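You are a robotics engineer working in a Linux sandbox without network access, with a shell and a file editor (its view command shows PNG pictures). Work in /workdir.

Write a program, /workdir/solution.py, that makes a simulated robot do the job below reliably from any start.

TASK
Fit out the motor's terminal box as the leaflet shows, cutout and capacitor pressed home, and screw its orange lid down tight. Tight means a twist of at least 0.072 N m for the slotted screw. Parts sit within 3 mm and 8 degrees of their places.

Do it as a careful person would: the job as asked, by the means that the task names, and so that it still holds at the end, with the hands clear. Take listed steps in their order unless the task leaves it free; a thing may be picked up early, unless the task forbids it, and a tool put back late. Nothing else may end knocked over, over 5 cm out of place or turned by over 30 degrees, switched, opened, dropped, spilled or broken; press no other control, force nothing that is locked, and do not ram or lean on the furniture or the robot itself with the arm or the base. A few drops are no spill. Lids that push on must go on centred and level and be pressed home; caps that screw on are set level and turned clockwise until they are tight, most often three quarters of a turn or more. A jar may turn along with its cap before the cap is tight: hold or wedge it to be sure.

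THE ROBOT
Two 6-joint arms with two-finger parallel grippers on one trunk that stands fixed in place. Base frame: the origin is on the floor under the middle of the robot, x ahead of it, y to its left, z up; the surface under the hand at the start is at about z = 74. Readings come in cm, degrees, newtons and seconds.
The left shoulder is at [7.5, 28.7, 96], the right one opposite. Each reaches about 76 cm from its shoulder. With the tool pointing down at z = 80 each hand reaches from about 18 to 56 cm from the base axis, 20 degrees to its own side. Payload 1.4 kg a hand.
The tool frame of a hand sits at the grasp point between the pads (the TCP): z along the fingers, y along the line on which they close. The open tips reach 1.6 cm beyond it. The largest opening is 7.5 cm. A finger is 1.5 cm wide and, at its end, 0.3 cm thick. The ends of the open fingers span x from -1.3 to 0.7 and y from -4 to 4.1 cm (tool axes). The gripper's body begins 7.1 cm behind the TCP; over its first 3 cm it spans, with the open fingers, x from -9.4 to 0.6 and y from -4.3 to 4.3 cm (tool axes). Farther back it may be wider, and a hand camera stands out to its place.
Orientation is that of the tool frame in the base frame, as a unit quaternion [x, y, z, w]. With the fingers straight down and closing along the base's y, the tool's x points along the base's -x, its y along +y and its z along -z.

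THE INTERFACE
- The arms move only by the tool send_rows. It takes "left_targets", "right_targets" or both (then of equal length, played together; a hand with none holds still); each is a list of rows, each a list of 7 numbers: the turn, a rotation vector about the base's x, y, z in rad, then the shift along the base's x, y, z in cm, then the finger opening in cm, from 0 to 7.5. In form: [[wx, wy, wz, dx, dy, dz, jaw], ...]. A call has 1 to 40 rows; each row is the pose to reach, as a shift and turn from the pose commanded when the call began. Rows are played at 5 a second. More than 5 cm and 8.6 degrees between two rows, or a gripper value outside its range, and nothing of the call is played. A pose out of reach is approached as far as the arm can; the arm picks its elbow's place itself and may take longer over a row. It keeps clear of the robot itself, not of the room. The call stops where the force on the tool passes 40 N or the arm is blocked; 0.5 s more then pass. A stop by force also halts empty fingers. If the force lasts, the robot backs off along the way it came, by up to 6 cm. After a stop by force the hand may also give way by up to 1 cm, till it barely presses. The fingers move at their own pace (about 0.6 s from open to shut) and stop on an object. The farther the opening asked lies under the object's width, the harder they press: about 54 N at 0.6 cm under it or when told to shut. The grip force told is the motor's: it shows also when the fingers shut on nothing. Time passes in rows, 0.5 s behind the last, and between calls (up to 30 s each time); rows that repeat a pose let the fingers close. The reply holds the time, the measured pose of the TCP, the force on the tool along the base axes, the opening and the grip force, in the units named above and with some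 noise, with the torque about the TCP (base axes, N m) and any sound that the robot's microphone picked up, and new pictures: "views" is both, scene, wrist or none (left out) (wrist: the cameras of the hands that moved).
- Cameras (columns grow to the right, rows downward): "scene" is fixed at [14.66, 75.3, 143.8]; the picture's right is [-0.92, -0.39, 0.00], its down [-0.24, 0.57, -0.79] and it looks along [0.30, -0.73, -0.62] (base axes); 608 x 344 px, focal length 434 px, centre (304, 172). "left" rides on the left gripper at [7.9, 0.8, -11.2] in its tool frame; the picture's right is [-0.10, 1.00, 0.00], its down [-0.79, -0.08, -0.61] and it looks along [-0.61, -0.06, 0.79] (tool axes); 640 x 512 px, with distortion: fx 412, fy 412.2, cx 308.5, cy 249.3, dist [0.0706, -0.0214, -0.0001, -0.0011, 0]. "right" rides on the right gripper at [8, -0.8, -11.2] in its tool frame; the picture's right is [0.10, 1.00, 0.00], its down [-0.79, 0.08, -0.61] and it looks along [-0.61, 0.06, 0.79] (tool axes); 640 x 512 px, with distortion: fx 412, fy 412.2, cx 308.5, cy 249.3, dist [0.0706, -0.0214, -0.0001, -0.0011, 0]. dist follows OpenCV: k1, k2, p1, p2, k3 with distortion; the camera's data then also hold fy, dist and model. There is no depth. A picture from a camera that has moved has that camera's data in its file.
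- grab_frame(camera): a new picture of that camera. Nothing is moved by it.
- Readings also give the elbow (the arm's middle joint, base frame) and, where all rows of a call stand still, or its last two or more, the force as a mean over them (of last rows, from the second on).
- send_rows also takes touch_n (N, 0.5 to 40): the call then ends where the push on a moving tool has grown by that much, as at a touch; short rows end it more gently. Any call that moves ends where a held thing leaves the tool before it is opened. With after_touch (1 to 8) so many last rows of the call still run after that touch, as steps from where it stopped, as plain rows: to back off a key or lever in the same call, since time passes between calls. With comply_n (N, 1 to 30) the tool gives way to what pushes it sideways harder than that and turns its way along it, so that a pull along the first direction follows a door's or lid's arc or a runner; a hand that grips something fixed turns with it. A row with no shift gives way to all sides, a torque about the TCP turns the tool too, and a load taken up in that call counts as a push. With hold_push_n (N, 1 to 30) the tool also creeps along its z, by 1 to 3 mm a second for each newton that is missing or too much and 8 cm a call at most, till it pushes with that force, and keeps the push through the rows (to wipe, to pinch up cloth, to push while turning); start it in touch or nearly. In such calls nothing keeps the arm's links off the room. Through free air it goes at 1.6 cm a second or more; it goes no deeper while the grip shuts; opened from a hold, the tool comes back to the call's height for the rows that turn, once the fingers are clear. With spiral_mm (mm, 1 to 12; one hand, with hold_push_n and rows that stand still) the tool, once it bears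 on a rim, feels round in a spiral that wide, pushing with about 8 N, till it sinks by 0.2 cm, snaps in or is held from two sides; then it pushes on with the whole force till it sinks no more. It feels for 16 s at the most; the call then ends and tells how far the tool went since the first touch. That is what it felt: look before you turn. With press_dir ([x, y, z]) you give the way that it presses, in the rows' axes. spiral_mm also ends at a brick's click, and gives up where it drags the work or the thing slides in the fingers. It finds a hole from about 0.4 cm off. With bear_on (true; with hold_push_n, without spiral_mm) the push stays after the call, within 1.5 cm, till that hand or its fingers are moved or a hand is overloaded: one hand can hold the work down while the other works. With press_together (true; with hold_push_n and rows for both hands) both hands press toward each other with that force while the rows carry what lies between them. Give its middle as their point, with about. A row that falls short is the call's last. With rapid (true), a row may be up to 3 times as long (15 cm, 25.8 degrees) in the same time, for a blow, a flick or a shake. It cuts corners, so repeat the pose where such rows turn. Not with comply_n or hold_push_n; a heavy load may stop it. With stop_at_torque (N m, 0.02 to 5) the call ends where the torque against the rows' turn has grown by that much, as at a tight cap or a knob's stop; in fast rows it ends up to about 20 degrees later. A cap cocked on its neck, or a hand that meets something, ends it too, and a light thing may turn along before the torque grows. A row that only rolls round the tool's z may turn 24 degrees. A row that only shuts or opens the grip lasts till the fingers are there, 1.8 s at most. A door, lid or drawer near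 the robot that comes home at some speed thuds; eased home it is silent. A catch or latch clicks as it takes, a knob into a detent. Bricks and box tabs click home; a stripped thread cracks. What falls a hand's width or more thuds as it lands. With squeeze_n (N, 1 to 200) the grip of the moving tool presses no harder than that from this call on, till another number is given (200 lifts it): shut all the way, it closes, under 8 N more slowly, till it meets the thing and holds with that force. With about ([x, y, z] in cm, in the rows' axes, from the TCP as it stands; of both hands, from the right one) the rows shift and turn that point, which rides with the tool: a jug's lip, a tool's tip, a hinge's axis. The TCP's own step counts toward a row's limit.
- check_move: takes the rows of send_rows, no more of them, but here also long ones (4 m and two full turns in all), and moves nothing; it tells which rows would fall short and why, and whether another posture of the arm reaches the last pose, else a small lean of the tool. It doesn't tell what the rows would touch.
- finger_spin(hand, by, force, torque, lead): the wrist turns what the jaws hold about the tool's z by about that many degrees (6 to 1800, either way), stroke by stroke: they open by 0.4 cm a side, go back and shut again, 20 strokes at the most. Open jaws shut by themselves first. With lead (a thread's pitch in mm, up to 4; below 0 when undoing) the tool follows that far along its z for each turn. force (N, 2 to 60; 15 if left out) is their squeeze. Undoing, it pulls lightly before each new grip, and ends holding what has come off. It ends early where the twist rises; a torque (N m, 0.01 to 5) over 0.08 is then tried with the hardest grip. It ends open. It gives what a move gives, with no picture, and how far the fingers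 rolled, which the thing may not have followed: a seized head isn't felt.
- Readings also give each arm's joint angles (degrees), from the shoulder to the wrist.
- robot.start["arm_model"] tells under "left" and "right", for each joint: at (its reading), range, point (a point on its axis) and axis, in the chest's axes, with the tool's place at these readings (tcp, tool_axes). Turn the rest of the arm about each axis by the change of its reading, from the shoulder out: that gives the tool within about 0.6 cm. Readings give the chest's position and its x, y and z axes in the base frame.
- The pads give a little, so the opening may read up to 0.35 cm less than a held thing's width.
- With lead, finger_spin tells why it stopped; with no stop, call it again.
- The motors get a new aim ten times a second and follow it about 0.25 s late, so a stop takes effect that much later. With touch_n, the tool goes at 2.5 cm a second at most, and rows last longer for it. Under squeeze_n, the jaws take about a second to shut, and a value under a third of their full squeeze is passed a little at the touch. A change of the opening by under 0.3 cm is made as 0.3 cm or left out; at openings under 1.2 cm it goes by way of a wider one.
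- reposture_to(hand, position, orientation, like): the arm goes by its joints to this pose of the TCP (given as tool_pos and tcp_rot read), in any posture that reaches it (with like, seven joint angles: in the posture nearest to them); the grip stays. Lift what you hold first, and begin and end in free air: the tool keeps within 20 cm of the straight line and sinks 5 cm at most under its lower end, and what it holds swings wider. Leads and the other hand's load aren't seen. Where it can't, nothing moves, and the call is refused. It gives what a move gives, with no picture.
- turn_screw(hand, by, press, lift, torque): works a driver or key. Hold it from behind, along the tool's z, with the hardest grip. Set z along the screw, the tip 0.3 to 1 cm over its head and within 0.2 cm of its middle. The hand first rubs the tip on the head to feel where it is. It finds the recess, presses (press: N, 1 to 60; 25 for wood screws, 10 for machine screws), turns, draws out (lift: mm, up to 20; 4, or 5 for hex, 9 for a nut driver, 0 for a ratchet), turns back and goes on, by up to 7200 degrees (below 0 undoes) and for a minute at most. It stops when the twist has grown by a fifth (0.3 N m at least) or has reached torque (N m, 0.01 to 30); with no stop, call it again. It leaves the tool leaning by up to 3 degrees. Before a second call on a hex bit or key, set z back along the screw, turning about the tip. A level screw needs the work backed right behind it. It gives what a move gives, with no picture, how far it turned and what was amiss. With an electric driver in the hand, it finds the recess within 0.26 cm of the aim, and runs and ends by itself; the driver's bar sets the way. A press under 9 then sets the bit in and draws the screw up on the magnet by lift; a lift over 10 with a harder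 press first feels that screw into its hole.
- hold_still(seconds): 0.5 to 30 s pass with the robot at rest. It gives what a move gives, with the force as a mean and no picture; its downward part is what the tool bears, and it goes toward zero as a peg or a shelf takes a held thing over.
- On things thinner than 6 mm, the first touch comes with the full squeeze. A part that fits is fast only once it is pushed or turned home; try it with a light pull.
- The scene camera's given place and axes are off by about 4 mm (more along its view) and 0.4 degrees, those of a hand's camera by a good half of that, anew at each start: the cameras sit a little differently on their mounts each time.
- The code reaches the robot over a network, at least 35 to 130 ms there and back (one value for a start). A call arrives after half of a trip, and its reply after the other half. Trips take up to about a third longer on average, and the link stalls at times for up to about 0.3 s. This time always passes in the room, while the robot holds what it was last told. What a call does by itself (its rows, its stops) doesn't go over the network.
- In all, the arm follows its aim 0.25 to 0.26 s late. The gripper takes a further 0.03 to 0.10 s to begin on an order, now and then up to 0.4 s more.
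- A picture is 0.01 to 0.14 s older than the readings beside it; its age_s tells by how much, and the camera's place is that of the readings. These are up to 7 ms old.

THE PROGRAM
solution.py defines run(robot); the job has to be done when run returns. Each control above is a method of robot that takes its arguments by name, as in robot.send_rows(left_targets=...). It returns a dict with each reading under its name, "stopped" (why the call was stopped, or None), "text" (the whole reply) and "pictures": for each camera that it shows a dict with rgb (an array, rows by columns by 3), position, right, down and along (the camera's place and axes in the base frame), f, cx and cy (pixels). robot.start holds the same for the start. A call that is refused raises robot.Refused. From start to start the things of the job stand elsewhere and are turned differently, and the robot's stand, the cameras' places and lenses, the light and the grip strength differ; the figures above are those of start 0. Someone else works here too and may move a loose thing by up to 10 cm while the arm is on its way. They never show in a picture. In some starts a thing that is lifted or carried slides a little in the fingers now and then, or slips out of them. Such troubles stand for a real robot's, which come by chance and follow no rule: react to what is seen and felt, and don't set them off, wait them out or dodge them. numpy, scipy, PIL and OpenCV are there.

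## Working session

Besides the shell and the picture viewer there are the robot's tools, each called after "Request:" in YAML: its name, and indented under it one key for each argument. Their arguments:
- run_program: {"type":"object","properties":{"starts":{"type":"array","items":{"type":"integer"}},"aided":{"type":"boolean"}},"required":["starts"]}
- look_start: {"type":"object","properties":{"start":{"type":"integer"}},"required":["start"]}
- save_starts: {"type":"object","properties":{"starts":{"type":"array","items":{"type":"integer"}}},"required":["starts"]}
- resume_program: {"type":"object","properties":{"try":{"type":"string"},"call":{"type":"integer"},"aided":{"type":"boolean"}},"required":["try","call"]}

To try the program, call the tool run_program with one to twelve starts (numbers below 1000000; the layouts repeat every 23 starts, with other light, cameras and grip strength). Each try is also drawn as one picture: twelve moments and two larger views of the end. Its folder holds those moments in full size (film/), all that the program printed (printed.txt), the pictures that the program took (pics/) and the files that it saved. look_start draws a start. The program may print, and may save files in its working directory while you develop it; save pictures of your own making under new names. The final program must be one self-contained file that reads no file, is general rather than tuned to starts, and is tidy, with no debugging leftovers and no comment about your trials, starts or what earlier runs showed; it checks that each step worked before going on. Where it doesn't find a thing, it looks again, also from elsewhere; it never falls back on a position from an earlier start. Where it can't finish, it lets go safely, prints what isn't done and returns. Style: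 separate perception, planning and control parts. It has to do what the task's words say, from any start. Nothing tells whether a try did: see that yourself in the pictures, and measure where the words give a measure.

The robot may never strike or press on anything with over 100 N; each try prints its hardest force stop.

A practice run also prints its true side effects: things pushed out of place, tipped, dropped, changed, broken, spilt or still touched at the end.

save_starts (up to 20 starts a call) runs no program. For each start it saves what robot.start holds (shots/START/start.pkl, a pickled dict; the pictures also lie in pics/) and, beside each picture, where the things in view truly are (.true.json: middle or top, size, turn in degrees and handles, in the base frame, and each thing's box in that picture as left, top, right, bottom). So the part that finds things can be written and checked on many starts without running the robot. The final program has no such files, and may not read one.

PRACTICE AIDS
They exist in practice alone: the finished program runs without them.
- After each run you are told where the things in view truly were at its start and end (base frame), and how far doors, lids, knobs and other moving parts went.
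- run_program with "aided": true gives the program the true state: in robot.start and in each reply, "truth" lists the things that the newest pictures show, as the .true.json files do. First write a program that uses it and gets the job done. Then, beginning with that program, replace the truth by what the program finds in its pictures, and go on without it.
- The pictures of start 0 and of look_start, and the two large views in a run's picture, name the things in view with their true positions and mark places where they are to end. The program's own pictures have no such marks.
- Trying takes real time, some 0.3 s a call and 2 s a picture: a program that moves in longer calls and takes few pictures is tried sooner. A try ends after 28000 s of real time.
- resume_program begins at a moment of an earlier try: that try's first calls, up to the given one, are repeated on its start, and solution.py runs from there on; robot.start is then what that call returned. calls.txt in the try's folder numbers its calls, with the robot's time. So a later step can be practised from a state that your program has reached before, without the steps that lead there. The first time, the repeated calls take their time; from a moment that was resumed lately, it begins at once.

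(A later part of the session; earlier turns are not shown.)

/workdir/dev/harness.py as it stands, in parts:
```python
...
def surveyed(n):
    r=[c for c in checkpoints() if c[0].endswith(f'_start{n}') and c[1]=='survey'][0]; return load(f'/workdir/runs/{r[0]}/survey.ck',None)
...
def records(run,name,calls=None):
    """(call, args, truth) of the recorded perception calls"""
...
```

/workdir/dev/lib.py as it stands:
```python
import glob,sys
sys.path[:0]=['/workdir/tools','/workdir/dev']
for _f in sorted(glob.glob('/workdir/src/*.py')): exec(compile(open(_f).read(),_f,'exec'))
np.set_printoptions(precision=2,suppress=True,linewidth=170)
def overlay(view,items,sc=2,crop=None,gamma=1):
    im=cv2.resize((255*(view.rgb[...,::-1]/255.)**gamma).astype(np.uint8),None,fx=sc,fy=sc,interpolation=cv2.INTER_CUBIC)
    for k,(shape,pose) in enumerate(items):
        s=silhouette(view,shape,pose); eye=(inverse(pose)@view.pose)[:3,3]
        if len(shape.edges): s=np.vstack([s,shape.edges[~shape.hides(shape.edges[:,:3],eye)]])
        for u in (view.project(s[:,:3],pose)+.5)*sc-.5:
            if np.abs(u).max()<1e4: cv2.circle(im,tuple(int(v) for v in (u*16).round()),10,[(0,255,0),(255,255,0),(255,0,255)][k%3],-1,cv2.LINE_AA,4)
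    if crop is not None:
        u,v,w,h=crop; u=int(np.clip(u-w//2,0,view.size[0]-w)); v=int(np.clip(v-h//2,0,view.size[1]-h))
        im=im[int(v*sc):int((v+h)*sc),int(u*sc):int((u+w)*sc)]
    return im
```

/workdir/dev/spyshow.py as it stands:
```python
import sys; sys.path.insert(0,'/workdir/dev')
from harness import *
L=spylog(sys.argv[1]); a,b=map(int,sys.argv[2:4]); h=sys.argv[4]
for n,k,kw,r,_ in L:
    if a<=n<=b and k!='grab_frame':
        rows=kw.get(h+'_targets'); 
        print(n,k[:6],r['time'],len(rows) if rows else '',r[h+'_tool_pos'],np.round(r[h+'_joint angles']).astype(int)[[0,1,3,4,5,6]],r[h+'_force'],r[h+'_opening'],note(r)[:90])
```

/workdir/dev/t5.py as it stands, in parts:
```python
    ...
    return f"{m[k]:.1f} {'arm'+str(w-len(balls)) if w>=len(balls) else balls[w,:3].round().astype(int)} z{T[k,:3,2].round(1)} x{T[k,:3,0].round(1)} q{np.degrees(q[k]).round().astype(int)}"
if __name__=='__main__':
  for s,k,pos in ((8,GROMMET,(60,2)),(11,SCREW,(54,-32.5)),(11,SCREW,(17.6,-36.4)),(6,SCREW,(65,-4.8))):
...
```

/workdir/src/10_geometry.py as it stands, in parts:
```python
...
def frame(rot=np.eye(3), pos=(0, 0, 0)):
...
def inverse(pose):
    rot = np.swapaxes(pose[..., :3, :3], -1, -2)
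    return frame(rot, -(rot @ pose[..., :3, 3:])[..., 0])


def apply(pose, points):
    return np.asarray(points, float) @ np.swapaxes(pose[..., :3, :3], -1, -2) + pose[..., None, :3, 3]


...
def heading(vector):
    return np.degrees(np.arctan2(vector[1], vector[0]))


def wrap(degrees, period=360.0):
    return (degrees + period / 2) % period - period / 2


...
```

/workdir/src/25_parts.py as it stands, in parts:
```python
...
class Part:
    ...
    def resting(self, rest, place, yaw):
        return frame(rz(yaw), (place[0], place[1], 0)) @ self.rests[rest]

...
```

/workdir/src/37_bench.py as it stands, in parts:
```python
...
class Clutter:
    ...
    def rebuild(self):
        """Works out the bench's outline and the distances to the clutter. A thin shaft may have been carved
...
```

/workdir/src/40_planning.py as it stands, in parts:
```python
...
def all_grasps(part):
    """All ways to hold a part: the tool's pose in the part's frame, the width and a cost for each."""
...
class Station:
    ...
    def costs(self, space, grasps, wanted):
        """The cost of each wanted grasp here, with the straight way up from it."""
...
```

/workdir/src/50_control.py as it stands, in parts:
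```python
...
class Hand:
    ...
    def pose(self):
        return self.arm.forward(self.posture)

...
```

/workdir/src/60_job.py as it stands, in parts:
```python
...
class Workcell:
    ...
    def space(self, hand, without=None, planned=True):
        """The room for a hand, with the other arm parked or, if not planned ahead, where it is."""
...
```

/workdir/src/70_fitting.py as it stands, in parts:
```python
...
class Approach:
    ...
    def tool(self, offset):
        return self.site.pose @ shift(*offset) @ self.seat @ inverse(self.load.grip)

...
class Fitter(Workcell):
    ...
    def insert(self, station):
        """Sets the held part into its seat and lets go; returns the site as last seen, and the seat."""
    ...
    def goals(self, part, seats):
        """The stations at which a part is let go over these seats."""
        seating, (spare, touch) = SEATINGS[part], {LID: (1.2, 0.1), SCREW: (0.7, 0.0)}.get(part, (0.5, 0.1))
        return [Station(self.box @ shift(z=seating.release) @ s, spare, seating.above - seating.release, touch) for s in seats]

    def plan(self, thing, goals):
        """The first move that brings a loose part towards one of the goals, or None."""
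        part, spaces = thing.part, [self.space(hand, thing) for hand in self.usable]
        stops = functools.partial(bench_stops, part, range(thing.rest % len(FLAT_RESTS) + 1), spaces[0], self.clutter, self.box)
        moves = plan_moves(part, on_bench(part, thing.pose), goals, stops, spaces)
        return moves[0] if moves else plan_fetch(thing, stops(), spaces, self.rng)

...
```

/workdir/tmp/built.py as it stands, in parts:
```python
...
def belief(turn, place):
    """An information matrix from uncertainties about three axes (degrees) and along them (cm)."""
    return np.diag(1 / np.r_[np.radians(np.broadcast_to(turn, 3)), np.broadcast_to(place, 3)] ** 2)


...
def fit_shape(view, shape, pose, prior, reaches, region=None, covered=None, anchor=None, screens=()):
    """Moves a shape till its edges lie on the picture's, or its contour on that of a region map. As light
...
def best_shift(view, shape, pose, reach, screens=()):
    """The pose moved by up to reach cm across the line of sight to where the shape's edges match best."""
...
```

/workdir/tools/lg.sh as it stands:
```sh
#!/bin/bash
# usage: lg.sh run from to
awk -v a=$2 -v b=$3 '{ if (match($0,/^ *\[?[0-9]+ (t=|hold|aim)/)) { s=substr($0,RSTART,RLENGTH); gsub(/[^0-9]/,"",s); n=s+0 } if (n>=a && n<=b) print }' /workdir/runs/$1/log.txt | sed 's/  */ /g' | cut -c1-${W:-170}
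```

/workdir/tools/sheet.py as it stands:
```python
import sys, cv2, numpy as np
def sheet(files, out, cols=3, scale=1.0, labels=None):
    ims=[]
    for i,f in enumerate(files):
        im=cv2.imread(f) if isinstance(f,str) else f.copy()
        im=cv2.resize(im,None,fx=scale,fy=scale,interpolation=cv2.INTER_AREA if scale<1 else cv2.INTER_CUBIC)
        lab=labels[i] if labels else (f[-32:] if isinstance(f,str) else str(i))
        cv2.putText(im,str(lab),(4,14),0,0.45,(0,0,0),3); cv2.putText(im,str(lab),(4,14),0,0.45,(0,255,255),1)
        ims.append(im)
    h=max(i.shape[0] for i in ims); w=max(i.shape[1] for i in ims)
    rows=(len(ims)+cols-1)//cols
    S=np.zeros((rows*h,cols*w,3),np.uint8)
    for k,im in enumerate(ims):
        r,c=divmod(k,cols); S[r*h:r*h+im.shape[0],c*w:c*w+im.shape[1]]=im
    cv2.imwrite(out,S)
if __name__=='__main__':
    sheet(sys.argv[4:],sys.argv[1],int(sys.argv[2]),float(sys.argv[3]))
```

```bash
cd /workdir; W=135 tools/lg.sh 066_start64 60 200 | grep -v " aim \|again\|tips" | head -22; echo ...; W=135 tools/lg.sh 066_start64 846 1120 | grep -v " aim \|again \|tips\|grip ch" | head -40
```

```text
[67 t=153] stock [('ommet', [35.0, 32.0]), ('screw', [51.0, 10.0]), ('block', [58.0, 21.0]), ('screw', [32.0, 3.0]), ('utout', [33.0, 4
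CHECKPOINT survey call 67 t=153.0
[67 t=153] ===== fit the terminal block
[69 t=184] PLAN terminal block [57.76 21.35] rest 0 score 0.85 left stop [37.4 46.98] lean -30 cost 4.2 ASKEW tilt 6 yaw 3 o 5.0 true (
picked terminal block left w3.8 lean -30/-30 cost 4.2 [ 0.03 -0.01 1.27] [ 0. -0. 1.22] 3.76
 grip change [0. 0. 0.] [0. 0. 0.] goal
 [80 t=207.0] stopped in row 5 (left hand): the held thing left the tool; the commanded pose is now the measured one
[81 t=208] TROUBLE stopped in row 5 (left hand): the held thing left the tool; the commanded pose is now the measured one
[86 t=217] stock [('block', [57.0, 16.0])]
[99 t=254] PLAN terminal block [56.84 16.66] rest 3 score 0.97 left stop [29.4 56.98] lean 15 cost 33.0 true ([57.1, 16.4, 74.8], 90, -
picked terminal block left w3.8 lean 15/15 cost 33.0 [ 0.1 -0. 1.3] [-0.09 -0.02 1.65] 3.68
 grip change [-0. 1. 0.] [-0.19 -0.02 0.35] goal
[120 t=328] put down [29.49 57.1 ]
[128 t=346] PLAN terminal block [29.38 56.97] rest 1 score 1.00 left stop [ 33.4 -10.02] lean 1 cost 1.7 ASKEW tilt 1 yaw -4 o 5.0 true
picked terminal block left w3.8 lean 1/1 cost 1.7 [ 0. -0. 1.06] [ 0. -0. 1.05] 3.76
 grip change [0. 0. 0.] [0. 0. 0.] goal
[146 t=401] put down [ 33.36 -10.17]
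[156 t=427] PLAN terminal block [ 32.96 -10.42] rest 1 score 1.00 right stop [ 42.4 -12.02] lean 5 cost 1.6 ASKEW tilt 1 yaw -3 o 5.0 t
picked terminal block right w3.8 lean 5/5 cost 1.6 [-0. -0. 1.06] [ 0. -0. 1.05] 3.76
 grip change [0. 0. 0.] [0. 0. 0.] goal
[175 t=488] put down [ 42.51 -12.02]
[189 t=527] PLAN terminal block [ 42.56 -11.94] rest 1 score 1.00 right stop [40.4 -6.02] lean 5 cost 1.6 ASKEW tilt -1 yaw -1 o 5.0 tr
...
[850 t=2014] PLAN screw [26.08 9.06] rest 0 score 0.71 left stop [25.4 -6.02] lean 5 cost 13.4 true ([26.8, 9.2, 74.3], 80, -85.0)
picked screw left w0.88 lean 5/5 cost 13.4 [-0.26 -0. 1.26] [-0.22 0.07 1.08] 0.76
[870 t=2054] put down [25.45 -6.11]
[872 t=2059] PLAN screw [25.39 -6.27] rest 0 score 1.00 left final lean -39 cost 9.3 true ([25.8, -6.6, 74.3], 80, -145.0)
[882 t=2082] TROUBLE the fingers did not close on the screw as they should
Trying again: the fingers did not close on the screw as they should.
[887 t=2091] PLAN screw [26.25 -6.98] rest 0 score 1.00 left final lean -29 cost 9.3 true ([26.4, -7.0, 74.3], 80, -22.0)
picked screw left w0.88 lean -29/50 cost 9.3 [-0.23 -0. 1.36] [-0.27 0.05 1.32] 0.76
 [923 t=2160.8] stopped in row 10 (left hand): the held thing left the tool; the commanded pose is now the measured one
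[924 t=2162] TROUBLE stopped in row 10 (left hand): the held thing left the tool; the commanded pose is now the measured one
Trying again: stopped in row 10 (left hand): the held thing left the tool; the commanded pose is now the measured one.
[928 t=2166] stock []
[930 t=2170] stock []
[933 t=2177] stock []
[935 t=2182] stock []
[939 t=2193] stock [('screw', [42.0, 13.0])]
[941 t=2197] PLAN screw [42.25 12.95] rest 0 score 0.87 left stop [24.4 56.98] lean 25 cost 17.0 true ([42.8, 12.9, 74.3], 80, -106.0)
picked screw left w1.8 lean 24/25 cost 17.0 [-0.06 -0.55 1.16] [-0.44 -0.41 1.21] 1.72
[959 t=2235] put down [24.57 56.99]
[961 t=2237] PLAN screw [24.69 56.81] rest 0 score 1.00 left final lean -39 cost 9.3 true ([25.1, 57.2, 74.3], 80, 33.0)
[972 t=2260] TROUBLE the fingers did not close on the screw as they should
Trying again: the fingers did not close on the screw as they should.
[979 t=2272] LOST screw [25.15 56.38] ([24.4, 58.2, 74.3], 80, 32.0)
[981 t=2276] stock [('screw', [24.0, 58.0])]
[983 t=2278] PLAN screw [24.02 57.89] rest 0 score 0.80 left final lean -39 cost 9.3 true ([24.4, 58.2, 74.3], 80, 32.0)
[1002 t=2319] TROUBLE the fingers did not close on the screw as they should
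Trying again: the fingers did not close on the screw as they should.
[1007 t=2328] PLAN screw [23.66 58.12] rest 0 score 0.80 left final lean -39 cost 9.3 true ([24.1, 58.3, 74.3], 80, 50.0)
[1018 t=2353] TROUBLE the fingers did not close on the screw as they should
Trying again: the fingers did not close on the screw as they should.
[1025 t=2365] LOST screw [23.83 57.46] ([23.0, 58.9, 74.3], 80, 173.0)
[1027 t=2367] stock []
[1029 t=2371] stock []
[1031 t=2374] stock [('screw', [22.0, 59.0])]
[1033 t=2377] PLAN screw [22.44 58.79] rest 0 score 0.81 left final lean -24 cost 9.4 true ([23.0, 58.9, 74.3], 80, 173.0)
picked screw left w0.88 lean -24/55 cost 9.4 [-0.24 -0. 1.34] [-0.3 0.01 1.29] 0.72
 [1074 t=2455.7] stopped in row 4 (left hand): the held thing left the tool; the commanded pose is now the measured one
[1075 t=2456] TROUBLE stopped in row 4 (left hand): the held thing left the tool; the commanded pose is now the measured one
Trying again: stopped in row 4 (left hand): the held thing left the tool; the commanded pose is now the measured one.
[1079 t=2461] stock [('screw', [62.0, 36.0])]
```

```bash
cd /workdir; W=150 tools/lg.sh 066_start48 479 560 | grep -v " aim \|again \|tips\|grip ch" | head -8; echo; W=150 tools/lg.sh 066_start61 470 560 | grep -v "again \|tips\|grip ch" | head -14; cd dev; python spyshow.py 066_start61 478 484 left | cut -c1-140; python spyshow.py 066_start52 499 503 right | cut -c1-140;  W=150 ../tools/lg.sh 066_start52 445 530 | grep -v " aim \|again \|grip ch"
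```

```text
[479 t=941] put down [28.56 22.02]
[481 t=943] PLAN screw [28.36 21.45] rest 0 score 1.00 left final lean 34 cost 11.5 true ([28.1, 21.5, 74.3], 80, 119.0)
picked screw left w0.88 lean 34/-45 cost 11.5 [ 0.02 -0. 1.37] [-0.32 0.04 1.36] 0.78
[523 t=1016] seated [ 0.19 0.19 -0.17 -0.13 0. -0.04] [(4.3, 5.5, 0.4, 0, -175.0), (-4.3, -5.5, 0.4, 0, 7.0), (-4.3, 5.5, 0.4, 0, -159.0)]
CHECKPOINT s8 call 523 t=1016.0
[523 t=1016] ===== set screw 4
[527 t=1029] stock []
[532 t=1045] stock []

 471 aim [-0.04 0.04 0.02] off [0.2 0.19 1.94] site 0.88 part 0.73 [-1.01 0.94] (-4.3, -5.5, 0.4, 0, 19.0)
 473 aim [-0.04 0.04 0.02] off [0.24 0.02 1.44] site 0.86 part 0.77 [-1. 0.95] (-4.3, -5.5, 0.4, 0, 19.0)
 475 aim [-0.03 0.03 -0. ] off [0.09 0.04 2.27] site 0.85 part 0.73 [-1.01 0.94] (-4.3, -5.5, 0.4, 0, 19.0)
 477 aim [-0.03 0.03 -0. ] off [0.21 0.02 1.73] site 0.88 part 0.77 [-1.19 0.8 ] (-4.3, -5.5, 0.4, 0, 19.0)
 479 aim [-0.03 0.03 -0. ] off [0.3 0.13 2.61] site 0.86 part 0.75 [-1.16 0.83] (-4.3, -5.5, 0.4, 0, 19.0)
 [480 t=944.2] stopped in row 11 (left hand): the force on the tool passed its limit at 40 N (the readings are from after the stop); the commanded pos
[481 t=945] TROUBLE stopped in row 11 (left hand): the force on the tool passed its limit at 40 N (the readings are from after the stop); the commande
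Trying again: stopped in row 11 (left hand): the force on the tool passed its limit at 40 N (the readings are from after the stop); the commanded pose
[485 t=951] stock []
[488 t=960] stock []
[490 t=964] stock []
[525 t=1026] stock []
478 send_r 940.8 10 [54.35, 7.09, 91.66] [ 20  39  72  36  63 -32] [-1.5, 0.8, 0.6] 0.67 
480 send_r 944.2 14 [54.29, 7.34, 91.39] [ 19  39  73  35  62 -32] [0.1, -0.1, 0.6] 0.0 stopped in row 11 (left hand): the force on the tool
481 repost 945.0  [54.28, 7.33, 91.44] [ 19  39  73  35  62 -32] [-0.1, 0.0, -1.1] 0.0 
482 send_r 946.2 3 [54.15, 7.34, 93.25] [ 19  38  69  40  62 -32] [-0.1, 0.0, -0.6] 0.0 
483 send_r 947.2 2 [54.15, 7.34, 93.24] [ 19  38  69  40  62 -32] [-0.4, -0.6, -0.1] 0.0 
484 send_r 950.6 12 [52.6, 18.44, 94.38] [  14   31   75   59   76 -100] [0.5, 0.4, -0.5] 7.48 
499 send_r 965.4 16 [33.08, -39.6, 75.25] [-18  18 155 -25  94   6] [-8.5, 4.5, 22.4] 2.05 
501 send_r 966.6 1 [33.23, -39.78, 75.31] [-18  18 155 -26  95   6] [0.2, 0.2, 0.1] 0.0 stopped in row 1 (right hand): the force on the tool
502 repost 967.4  [33.23, -39.8, 75.3] [-18  18 155 -26  95   6] [-1.0, 0.3, 0.3] 0.0 
503 send_r 968.8 4 [33.23, -39.77, 78.17] [-18   9 154 -16  95   6] [0.4, -0.9, -0.9] 0.0 
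[462 t=887] TROUBLE the fingers did not close on the screw as they should
Trying again: the fingers did not close on the screw as they should.
[467 t=898] PLAN none screw [65.33 -4.81]
[469 t=902] PLAN none screw [65.33 -4.81]
[471 t=907] PLAN screw [65.33 -4.81] rest 0 score 0.61 right stop [ 33.55 -40.09] lean 35 cost 10.6 ASKEW tilt 18 yaw 18 o 2.7 true ([65.1, -4.8, 74.3
 tips [-0.56 -0.26 1.69]
 tips [-0.78 -0.36 1.53]
 tips [-0.64 -0.29 1.64]
picked screw right w0.88 lean 35/35 cost 10.6 [-0.37 -0.22 1.52] [-0.26 -0. 1.31] 0.79
[491 t=947] put down [ 33.83 -40.13]
[493 t=949] PLAN screw [ 33.83 -40.25] rest 0 score 1.00 right final lean -34 cost 12.8 true ([34.7, -40.3, 74.3], 80, -86.0)
 tips [0.05 0.31 1.29]
 tips [-0.1 0.11 1.41]
 [501 t=966.6] stopped in row 1 (right hand): the force on the tool passed its limit at 40 N (the readings are from after the stop); the commanded pos
[502 t=967] TROUBLE stopped in row 1 (right hand): the force on the tool passed its limit at 40 N (the readings are from after the stop); the commande
Trying again: stopped in row 1 (right hand): the force on the tool passed its limit at 40 N (the readings are from after the stop); the commanded pose
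[509 t=980] LOST screw [ 33.51 -40.2 ] ([36.3, -41.3, 74.3], 80, -85.0)
[511 t=983] stock [('screw', [36.0, -41.0])]
[513 t=985] PLAN screw [ 35.55 -41.37] rest 0 score 0.81 right final lean -34 cost 12.8 true ([36.3, -41.3, 74.3], 80, -85.0)
 tips [0.58 0.14 0.93]
 tips [-0.19 0.19 1.47]
[524 t=1006] TROUBLE the fingers did not close on the screw as they should
Trying again: the fingers did not close on the screw as they should.
```

```bash
cd /workdir; W=135 tools/lg.sh 066_start64 872 882 | tail -5 | head -3;  W=135 tools/lg.sh 066_start64 961 972 | grep tips; W=135 tools/lg.sh 066_start64 983 1002| grep tips | tail -2;  ls runs/066_start64/*_tips.jpg | sed 's/.*\///;s/_tips.jpg//' | sort -n | tr '\n' ' '; python tools/sheet.py tmp/a.png 4 0.6 runs/066_start64/{878,968,998,1014}_tips.jpg runs/066_start52/{500,520}_tips.jpg runs/066_start46/579_tips.jpg  runs/066_start52/458_tips.jpg; cd dev; python spyshow.py 066_start64 877 881 left | cut -c1-140; python spyshow.py 066_start64 967 971 left | cut -c1-140
```

```text
 again [-0.23 -0.24 -0.12 -0.01]
 tips [0.7 0.2 0.79]
 tips [0.09 0.17 1.29]
 tips [0.29 0.23 1.13]
 tips [ 0.04 -0.05 1.32]
 tips [0.23 0.01 1.18]
 tips [-0.19 -0.05 1.53]
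771 773 793 795 797 828 830 855 857 859 876 878 892 894 896 945 947 966 968 988 990 992 994 996 998 1012 1014 1038 1040 877 send_r 2077.2 16 [25.21, -5.79, 76.7] [ 56  30 130 -17  67 -30] [-1.7, 2.6, 5.3] 2.08 
879 send_r 2078.4 1 [25.29, -5.9, 76.75] [ 56  30 130 -17  67 -30] [-0.7, 1.6, 3.5] 0.0 
880 send_r 2079.4 1 [25.39, -6.07, 76.78] [ 56  30 130 -18  67 -30] [-0.6, 1.5, 3.1] 2.08 
881 send_r 2080.6 3 [25.18, -5.95, 79.05] [ 56  26 130 -13  67 -30] [-0.2, -0.4, -1.5] 2.08 
967 send_r 2255.8 16 [25.42, 56.38, 75.94] [-41  27 132  10 128  76] [0.0, -1.9, 6.4] 2.08 
969 send_r 2257.0 1 [25.42, 56.44, 75.91] [-42  27 132  10 128  76] [0.0, -2.0, 6.9] 0.0 
970 send_r 2258.0 1 [26.01, 56.82, 76.02] [-41  27 132   8 128  77] [0.7, -0.7, 3.0] 2.08 
971 send_r 2259.2 3 [25.97, 56.72, 78.28] [-41  23 131  13 128  77] [-0.2, -0.9, -0.8] 2.08 
```

View /workdir/tmp/a.png

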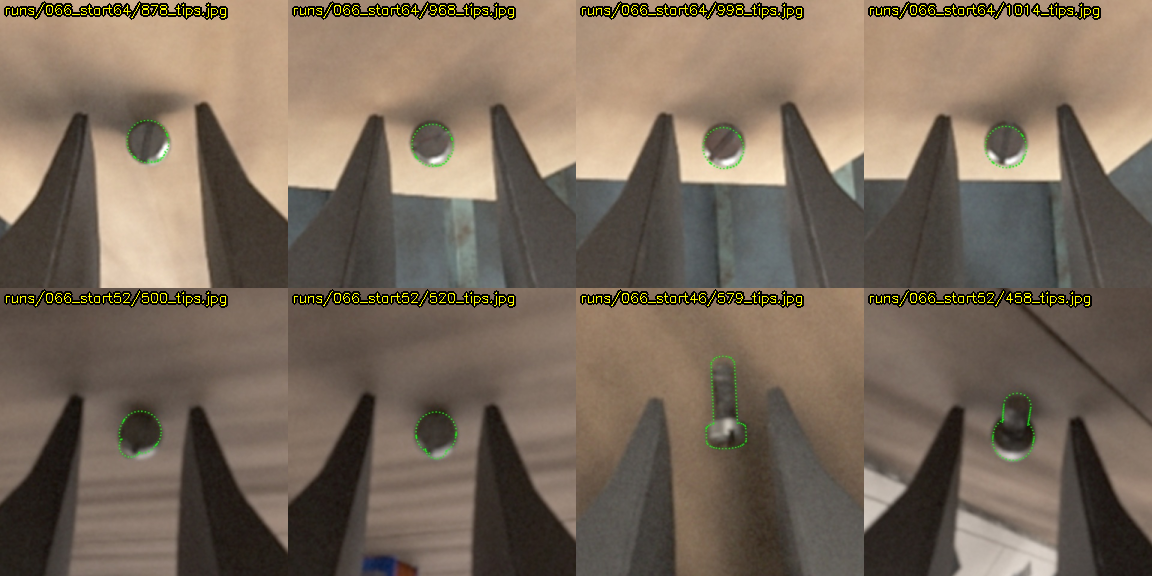

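```bash
cd /workdir/dev; cat t4.py | head -30; python t4.py 066 2>&1 | tail -70 | cut -c1-110 | awk 'NR<=60'
```

```text
from harness import *
import glob,re
rows=[]
for run in sorted(os.path.basename(p) for p in glob.glob('/workdir/runs/'+sys.argv[1]+'_*')):
    groups=[]; last=-9; pick=None
    for n,a,truth in records(run,'fit_held'):
        v,part,grip=a[:3]
        if part is not SCREW: continue
        lean=np.degrees(np.arccos(-v.tool[2,2]))*np.sign(v.tool[2,0])
        if len(a)<4 or not a[3]: pick=lean; groups.append([]); continue
        site=a[3][-1][1]; lid=[t for t in truth if 'lid' in t['name']]; est=v.tool@grip
        s=[t for t in truth if 'slotted' in t['name'] and np.linalg.norm(np.array(t['centre'])-est[:3,3])<2.5]
        if not lid or not s: continue
        rel=np.array(s[0]['centre'])-lid[0]['centre']+(0,0,1.33)
        mid=apply(est,[(0,0,-.565)])[0]-site[:3,3]
        groups[-1].append((pick,lean,v.opening,*(apply(grip,[(0,0,.165)])[0]),*((rel-mid)@v.tool[:3,:3]),s[0]['centre'][2]-88.6,n))
    for g in groups:
        if len(g)>3:
            g=np.array(g); m=np.median(g,0); rows.append((m[0],f'{run[-7:]} pick {m[0]:4.0f} ins {m[1]:4.0f} op {m[2]:.2f} est {m[3]:5.2f} {m[5]:.2f} true {m[3]+m[6]:5.2f} {m[5]+m[8]:.2f} dy {m[7]:5.2f} lowest {g[:,9].min():.1f} n {len(set(g[:,10]))}'))
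for r in sorted(rows): print(r[1])
start62 pick  -40 ins   44 op 0.77 est  0.22 1.25 true -0.07 1.04 dy  0.11 lowest 0.4 n 14
start50 pick  -40 ins   40 op 0.78 est  0.25 1.21 true  0.10 1.42 dy -0.00 lowest 0.4 n 7
start46 pick  -40 ins   39 op 0.76 est  0.21 1.25 true  0.15 1.35 dy  0.00 lowest 0.4 n 7
start56 pick  -40 ins   42 op 0.73 est  0.05 1.24 true -0.15 1.72 dy -0.00 lowest 0.7 n 8
start48 pick  -40 ins   40 op 0.78 est  0.20 1.16 true -0.00 1.45 dy -0.01 lowest 0.4 n 7
start56 pick  -40 ins   40 op 0.77 est  0.10 1.36 true  0.04 1.47 dy  0.08 lowest 2.2 n 34
start65 pick  -40 ins   40 op 0.76 est  0.14 1.16 true  0.05 1.41 dy  0.06 lowest 0.4 n 14
start58 pick  -40 ins   41 op 0.77 est  0.15 1.35 true  0.01 1.64 dy  0.02 lowest 0.4 n 58
start56 pick  -40 ins   40 op 0.77 est  0.23 1.32 true  0.07 1.37 dy  0.04 lowest 1.3 n 38
start56 pick  -40 ins   40 op 0.77 est  0.25 1.20 true  0.07 1.33 dy  0.04 lowest 2.2 n 34
start40 pick  -40 ins   40 op 0.77 est  0.20 1.21 true  0.29 1.21 dy -0.02 lowest 0.6 n 19
start56 pick  -40 ins   41 op 0.75 est  0.15 1.33 true  0.02 1.72 dy  0.02 lowest 1.3 n 58
start58 pick  -40 ins   40 op 0.77 est  0.18 1.30 true  0.24 1.36 dy  0.02 lowest 0.6 n 7
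start61 pick  -40 ins   40 op 0.78 est  0.21 1.17 true  0.12 1.25 dy -0.14 lowest 0.4 n 8
start40 pick  -40 ins   39 op 0.77 est  0.07 1.28 true  0.05 1.45 dy -0.03 lowest 0.4 n 9
start58 pick  -40 ins   40 op 0.77 est  0.18 1.38 true  0.07 1.37 dy -0.01 lowest 0.5 n 7
start56 pick  -40 ins   40 op 0.74 est  0.18 1.19 true -0.01 1.52 dy  0.07 lowest 0.4 n 7
start46 pick  -40 ins   40 op 0.74 est  0.30 1.24 true  0.12 1.67 dy -0.06 lowest 0.4 n 26
start50 pick  -40 ins   40 op 0.75 est  0.17 1.31 true  0.15 1.51 dy -0.02 lowest 0.4 n 11
start56 pick  -40 ins   41 op 0.75 est  0.20 1.30 true -0.10 1.90 dy  0.05 lowest 1.3 n 36
start52 pick  -40 ins   40 op 0.75 est  0.21 1.29 true  0.09 1.55 dy  0.05 lowest 0.4 n 7
start62 pick  -40 ins   40 op 0.77 est  0.04 1.09 true -0.08 1.30 dy  0.04 lowest 0.4 n 19
start59 pick  -40 ins   40 op 0.77 est  0.16 1.24 true -0.10 1.63 dy -0.02 lowest 0.4 n 7
start52 pick  -40 ins   40 op 0.75 est  0.18 1.28 true  0.21 1.35 dy  0.15 lowest 0.4 n 7
start58 pick  -40 ins   40 op 0.77 est  0.35 1.31 true  0.28 1.38 dy -0.03 lowest 0.6 n 49
start46 pick  -40 ins   40 op 0.78 est  0.16 1.25 true  0.16 1.42 dy -0.09 lowest 0.4 n 10
start65 pick  -40 ins   40 op 0.76 est  0.23 1.28 true  0.23 1.38 dy -0.03 lowest 0.4 n 7
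start50 pick  -40 ins   39 op 0.75 est  0.15 1.26 true -0.06 1.53 dy -0.07 lowest 0.4 n 7
start59 pick  -40 ins   40 op 0.77 est  0.21 1.27 true  0.17 1.45 dy -0.03 lowest 0.4 n 8
start58 pick  -40 ins   40 op 0.77 est  0.19 1.26 true  0.07 1.43 dy -0.09 lowest 0.5 n 7
start52 pick  -39 ins   39 op 0.75 est  0.22 1.19 true  0.07 1.44 dy -0.03 lowest 0.4 n 9
start56 pick  -39 ins   40 op 0.75 est  0.14 1.23 true  0.10 1.39 dy -0.00 lowest 1.3 n 34
start40 pick  -39 ins   39 op 0.77 est  0.21 1.28 true  0.08 1.35 dy -0.07 lowest 0.4 n 7
start59 pick  -39 ins   40 op 0.77 est  0.20 1.20 true -0.07 1.59 dy -0.08 lowest 0.4 n 7
start61 pick  -39 ins   40 op 0.76 est  0.14 1.22 true  0.10 1.33 dy -0.03 lowest 0.4 n 7
start62 pick  -39 ins   40 op 0.77 est  0.11 1.19 true -0.02 1.40 dy -0.02 lowest 0.4 n 7
start56 pick  -30 ins   50 op 0.75 est -0.06 1.38 true -0.12 1.46 dy  0.04 lowest 0.4 n 9
start61 pick  -30 ins   50 op 0.76 est -0.12 1.28 true -0.20 1.57 dy -0.00 lowest 0.4 n 7
start48 pick  -30 ins   50 op 0.75 est -0.10 1.22 true -0.26 1.43 dy -0.01 lowest 0.6 n 6
start64 pick  -30 ins   51 op 0.72 est -0.15 1.22 true -0.39 1.69 dy  0.14 lowest 1.3 n 10
start62 pick  -30 ins   50 op 0.71 est -0.14 1.31 true -0.28 1.57 dy  0.05 lowest 0.4 n 7
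start64 pick  -25 ins   56 op 0.72 est -0.16 1.20 true -1.20 1.78 dy -0.13 lowest 0.4 n 14
start56 pick  -25 ins   54 op 0.75 est -0.10 1.27 true -0.20 1.73 dy  0.07 lowest 1.3 n 45
start64 pick  -25 ins   54 op 0.76 est -0.13 1.25 true -0.43 1.68 dy  0.00 lowest 0.4 n 7
start64 pick  -20 ins   60 op 0.76 est -0.02 1.30 true -0.42 1.61 dy  0.12 lowest 0.4 n 4
start65 pick   34 ins  -46 op 0.77 est -0.53 1.23 true -0.46 1.15 dy -0.00 lowest 0.7 n 54
start65 pick   34 ins  -45 op 0.77 est -0.45 1.26 true -0.44 1.17 dy -0.01 lowest 0.7 n 56
start65 pick   35 ins  -46 op 0.78 est -0.55 1.20 true -0.52 1.10 dy  0.01 lowest 0.8 n 54
start65 pick   35 ins  -46 op 0.78 est -0.56 1.16 true -0.53 1.09 dy  0.02 lowest 0.8 n 58
start65 pick   35 ins  -46 op 0.78 est -0.44 1.27 true -0.45 1.11 dy  0.02 lowest 0.8 n 55
start65 pick   35 ins  -46 op 0.77 est -0.56 1.19 true -0.55 1.10 dy -0.01 lowest 0.8 n 50
start65 pick   35 ins  -46 op 0.77 est -0.54 1.22 true -0.49 1.10 dy  0.02 lowest 0.8 n 54
start65 pick   35 ins  -46 op 0.78 est -0.54 1.23 true -0.48 1.14 dy  0.03 lowest 0.7 n 52
start48 pick   35 ins  -45 op 0.75 est -0.53 1.19 true -0.47 1.43 dy -0.05 lowest 0.6 n 13
start65 pick   35 ins  -46 op 0.78 est -0.58 1.17 true -0.53 1.10 dy  0.01 lowest 0.8 n 57
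start65 pick   35 ins  -45 op 0.78 est -0.54 1.20 true -0.47 1.08 dy  0.01 lowest 0.7 n 56
start65 pick   35 ins  -45 op 0.78 est -0.54 1.17 true -0.52 1.10 dy  0.03 lowest 0.8 n 56
start65 pick   35 ins  -45 op 0.78 est -0.55 1.18 true -0.51 1.09 dy  0.02 lowest 0.8 n 61
start65 pick   35 ins  -46 op 0.77 est -0.58 1.18 true -0.52 1.10 dy -0.01 lowest 0.8 n 53
start65 pick   35 ins  -46 op 0.77 est -0.54 1.17 true -0.51 1.09 dy -0.00 lowest 0.8 n 52
```

```bash
cd /workdir/dev; cat > /tmp/t.py <<'E'
import sys; sys.path.insert(0,'/workdir/dev')
from harness import *
c=surveyed(48); print([(t.pose[:2,3].round(1).tolist(),round(t.score,2)) for t in c.loose if t.part is SCREW]); print({tuple(np.round(t['centre'][:2]).tolist()) for t in c.truth if 'slotted' in t['name']})
c=surveyed(64); c.__class__=Job; c.clutter.rebuild()
th=[t for t in c.loose if t.part is BLOCK][0]; th.rest=1; th.pose=BLOCK.resting(1,(42.5,-12),30)
spaces=[c.space(h,th) for h in c.usable]; g=all_grasps(BLOCK); goals=c.goals(BLOCK,BLOCK.seats)
for sp in spaces:
    at=np.array([s.costs(sp,g,np.ones(len(g.cost),bool)) for s in goals]).min(0); ok=np.isfinite(at)
    print(sp.name,[(w,sorted({int(np.degrees(np.arccos(-t[2,2]))*np.sign(t[2,0])) for t in g.tool[ok&(g.width==w)]})) for w in np.unique(g.width)])
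print(c.usable, c.plan(th,goals).__dict__['cost'])
E
python /tmp/t.py; grep "PLAN screw\|LOST\|stock" ../runs/066_start48/log.txt | sed 's/  */ /g' | cut -c1-130 | sed -n 2,8p; grep "PLAN term" ../runs/066_start64/log.txt | sed 's/  */ /g;s/terminal block//' | cut -c1-125 | tail -4
```

```text
[([41.2, 51.5], np.float64(0.83)), ([27.5, 25.1], np.float64(0.83)), ([48.3, 20.7], np.float64(0.82)), ([18.7, 34.1], np.float64(0.81))]
{(27.0, 25.0), (18.0, 34.0), (42.0, 51.0), (48.0, 21.0)}
left [(np.float64(1.5), []), (np.float64(1.6), [-35, -30, -25, -20, -15, -10, -5, 0, 5]), (np.float64(3.8), [-15, -10, -5, 0, 5, 10])]
right [(np.float64(1.5), []), (np.float64(1.6), []), (np.float64(3.8), [])]
[<lib.Hand object at 0x7fdc330bdf90>, <lib.Hand object at 0x7fdc333f36f0>] 1.8436341944810768
[271 t=490] PLAN screw [27.47 25.19] rest 0 score 0.83 left stop [33.48 17.02] lean 0 cost 14.1 true ([27.1, 24.7, 74.4], 79, -153
[292 t=537] PLAN screw [33.27 16.79] rest 0 score 1.00 left final lean -39 cost 9.3 true ([33.9, 16.4, 74.3], 80, -86.0)
[327 t=609] PLAN screw [41.23 51.66] rest 0 score 0.83 left stop [38.48 12.02] lean 20 cost 14.3 true ([41.9, 51.0, 74.3], 80, -3.
[348 t=651] PLAN screw [38.21 11.96] rest 0 score 1.00 left final lean -39 cost 9.3 true ([38.8, 11.3, 74.3], 80, 0.0)
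[381 t=711] PLAN screw [48.11 20.92] rest 0 score 0.82 left stop [38.48 12.02] lean -5 cost 15.8 true ([48.1, 20.6, 74.4], 79, -14
[402 t=760] PLAN screw [38.18 11.7 ] rest 0 score 1.00 left final lean -29 cost 9.4 true ([38.8, 12.2, 74.3], 80, 9.0)
[432 t=817] PLAN screw [18.55 34.39] rest 0 score 0.81 left stop [23.48 27.02] lean 35 cost 5.2 ASKEW tilt -0 yaw 21 o 3.0 true ([
[491 t=1357] PLAN  [25.44 -6.06] rest 3 score 1.00 left stop [24.4 56.98] lean -45 cost 26.2 true ([25.9, -6.1, 74.8], 90, 30
[519 t=1432] PLAN  [24.31 57.3 ] rest 2 score 1.00 left stop [27.4 -2.02] lean 5 cost 19.5 true ([24.9, 56.9, 75.9], 90, 120.
[542 t=1483] PLAN  [27.6 -2.14] rest 2 score 1.00 right stop [27.4 -2.02] lean 45 cost 15.1 true ([28.0, -1.9, 75.9], 90, -12
[565 t=1534] PLAN  [28.18 -1.42] rest 0 score 1.00 left final lean 0 cost 5.1 true ([28.4, -1.5, 74.7], 0, -121.0)
```

```bash
cd /workdir; sed -n '/^def fit_shape/,/^def best_shift/p' src/30_vision.py | head -64; grep -n "^def belief" -A6 src/30_vision.py; sed -n '/^def lid_shape/,/^HEAD_RADIUS/p' src/20_shapes.py | head -12
```

```text
def fit_shape(view, shape, pose, prior, reaches, region=None, covered=None, anchor=None, screens=()):
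    """Moves a shape till its edges lie on the picture's, or its contour on that of a region map. As light
    spills over a contour, this may lie a fraction of a pixel too far in or out all round."""
    anchor = pose if anchor is None else anchor
    image = view.image if region is None else region
    result = Fit(pose)
    for reach in reaches:
        samples, contour = visible_edges(view, shape, pose, region is None, screens)
        pixels, normals = pixels_and_normals(view, samples, pose)
        usable = view.sees(pixels)
        if covered is not None:
            usable &= ~view.lookup(covered, pixels)
        if usable.sum() < 8:
            return Fit(pose)
        points, contour, pixels, normals = samples[usable, :3], contour[usable], pixels[usable], normals[usable]
        offset, strength = find_edges(image, pixels, normals, reach)
        found, scale = pixels + offset[:, None] * normals, max(0.5, reach / 4)
        for _ in range(4):
            now = view.project(points, pose)
            miss = np.sum((found - now) * normals, 1)
            nudged = [view.project(points, pose @ from_twist(step)) for step in 1e-3 * np.eye(6)]
            slope = np.stack([np.sum((n - now) * normals, 1) for n in nudged], 1) * 1e3
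            weight = (strength > 5) * np.minimum(strength / 15, 1) / (1 + (miss / scale) ** 2) / (2 * scale) ** 2
            spill = weight * contour / np.sqrt(weight @ contour + 1 / 0.25**2)
            information = slope.T @ (slope * weight[:, None]) - np.outer(spill @ slope, spill @ slope)
            pull = slope.T @ (weight * miss - spill * (spill @ miss)) - prior @ twist(inverse(anchor) @ pose)
            pose = pose @ from_twist(np.linalg.solve(information + prior, pull))
        good = (strength > 5) & (np.abs(miss) < 2 * scale)
        result = Fit(pose, information, good.mean(), int(good.sum()))
    return result


def redness(view):
    """A soft map of the box's red and the lid's orange."""
    red, green, blue = np.moveaxis(view.image, 2, 0)
    return np.clip(((red - (green + blue) / 2) / (red + 15) - 0.33) / 0.12, 0, 1)


def moved_in_picture(view, pose, pixels):
    """A pose moved across the line of sight by so many pixels."""
    here = view.project(pose[None, :3, 3])
    before, after = view.rays(np.vstack([here, here + pixels]))
    return frame(pose[:3, :3], pose[:3, 3] + (after - before) * np.linalg.norm(pose[:3, 3] - view.pose[:3, 3]))


@functools.lru_cache(maxsize=2)
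def edge_maps(view):
    """For eight directions of the normal, how clear an edge there is near each pixel of a half-sized picture."""
    small = cv2.resize(view.image, None, fx=0.5, fy=0.5, interpolation=cv2.INTER_AREA)
    across, down = (cv2.Sobel(small, -1, *order) / 4 for order in ((1, 0), (0, 1)))
    slopes = np.array([np.linalg.norm(across * np.cos(a) + down * np.sin(a), axis=2) for a in np.arange(8) * np.pi / 8])
    clear = np.sqrt(np.clip(slopes - np.roll(slopes, 4, 0) - 3, 0, 60)).astype(np.float32)
    clear[:, grown(view.blind, 2)[::2, ::2]] = 1.5
    return np.array([cv2.GaussianBlur(layer, (0, 0), 1.0) for layer in clear])


def best_shift(view, shape, pose, reach, screens=()):
144:def belief(turn, place):
145-    """An information matrix from uncertainties about three axes (degrees) and along them (cm)."""
146-    return np.diag(1 / np.r_[np.radians(np.broadcast_to(turn, 3)), np.broadcast_to(place, 3)] ** 2)
147-
148-
149-def visible_edges(view, shape, pose, inner, screens):
150-    """The samples of a shape's edges that no other shape hides, and which of them are on its contour."""
def lid_shape():
    hood = np.maximum(brick(HOOD_X, HOOD_Y, LID_TOP, 0.45)[0], (-9, -9, 0))
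    edges = [circle(x, y, LID_PLATE, 0.283, 16) for x, y, _ in HOLES]
    edges += [line((-2.4, y, LID_PLATE), (2.4, y, LID_PLATE)) for y in (-HOOD_Y, HOOD_Y)]
    return Shape([cuboid(-5.215, 5.215, -6.415, 6.415, 0, LID_PLATE), hood], edges, 0.3)


HEAD_RADIUS, HEAD_HEIGHT, SHANK_RADIUS, SHANK_LENGTH = 0.4, 0.33, 0.24, 1.46
```

```bash
cd /workdir/dev; cat > t6.py <<'E'
from harness import *
import glob
# replay of lid sightings during screw insertions; caches pictures' records
def groups(run):
    out=[]
    for n,a,truth in records(run,'fit_held'):
        v,part,grip=a[:3]
        if part is not SCREW: continue
        if len(a)<4 or not a[3]: out.append([]); continue
        site=a[3][-1][1]; lid=[t for t in truth if 'lid' in t['name']]; est=v.tool@grip
        s=[t for t in truth if 'slotted' in t['name'] and np.linalg.norm(np.array(t['centre'])-est[:3,3])<2.5]
        if lid and s and len(out[-1])<14 and (not out[-1] or out[-1][-1][0]!=n): out[-1].append((n,v,grip,a[3],lid[0],max(s,key=lambda t:t['centre'][2])))
    return [g for g in out if len(g)>4]
def replay(g,prior,anchored):
    pose=g[0][3][-1][1]; grip=g[0][2]; rows=[]; yaw0=heading(pose[:3,0])
    for n,v,_,screens,lid,s in g:
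        scr=screens[:-1]+[(SCREW.shape,v.tool@grip)]
        if anchored: pose=frame(rz(heading(pose[:3,0])),pose[:3,3])
        start=best_shift(v,CLOSED_BOX,pose,1.2,scr)
        f=fit_shape(v,CLOSED_BOX,start,prior,(7,5,3,2,2),screens=scr); pose=f.pose
        B=frame(rz(wrap(lid['yaw']-90-yaw0,180)+yaw0),[*lid['centre'][:2],88.6])
        e=apply(inverse(pose)@v.tool@grip,[(0,0,-.565)])[0]-apply(inverse(B),[s['centre']])[0]
        rows.append((*e,np.degrees(np.arccos(pose[2,2])),f.share,s['tilt']))
    r=np.array(rows); ok=r[:,5]<4
    if ok.sum()<4: ok[:]=True
    return (*r[ok,:3].std(0),r[:,3].max(),r[:,4].mean())
if __name__=='__main__':
    res=[]
    for s in eval(sys.argv[1]):
        for g in groups(f'066_start{s}')[:5]:
            r=[replay(g,belief(.7,.5),False),replay(g,belief(.7,.5),True),replay(g,belief((.2,.2,.7),.5),True),replay(g,belief((.07,.07,.7),.5),True)]; res.append(r)
            if r[0][3]>2.5 or max(x[2] for x in r)>.13: print(s,g[0][0],' | '.join(' '.join(f'{x:.2f}' for x in q) for q in r),flush=True)
    print(np.mean(res,0).round(3))
E
(python t6.py "[40,46,58,62,50]" > /tmp/o1 2>&1 &  python t6.py "[48,52,59,61,64]" > /tmp/o2 2>&1; wait); cat /tmp/o1 /tmp/o2
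```

```text
40 330 0.05 0.04 0.14 4.78 0.89 | 0.06 0.03 0.09 1.94 0.87 | 0.05 0.03 0.02 0.42 0.79 | 0.06 0.03 0.02 0.07 0.75
40 391 0.05 0.03 0.10 2.68 0.89 | 0.04 0.03 0.07 2.31 0.89 | 0.03 0.03 0.04 0.28 0.78 | 0.03 0.03 0.04 0.04 0.77
62 356 0.11 0.05 0.24 7.74 0.80 | 0.11 0.04 0.04 1.39 0.86 | 0.09 0.03 0.05 0.37 0.77 | 0.07 0.04 0.06 0.06 0.74
62 461 0.13 0.05 0.24 6.82 0.82 | 0.12 0.05 0.04 2.28 0.87 | 0.06 0.05 0.05 0.43 0.80 | 0.04 0.05 0.05 0.08 0.75
[[0.05 0.04 0.07 1.89 0.88]
 [0.05 0.04 0.05 0.98 0.88]
 [0.04 0.04 0.03 0.23 0.84]
 [0.04 0.04 0.03 0.04 0.83]]
48 307 0.02 0.01 0.03 3.36 0.91 | 0.03 0.04 0.02 1.70 0.91 | 0.03 0.01 0.02 0.33 0.80 | 0.03 0.01 0.03 0.04 0.77
64 904 0.07 0.08 0.21 3.91 0.81 | 0.05 0.10 0.13 1.20 0.81 | 0.05 0.10 0.04 0.19 0.72 | 0.05 0.10 0.03 0.03 0.70
[[0.05 0.04 0.05 1.17 0.85]
 [0.05 0.04 0.05 0.78 0.85]
 [0.04 0.04 0.03 0.24 0.83]
 [0.04 0.04 0.03 0.05 0.82]]
```

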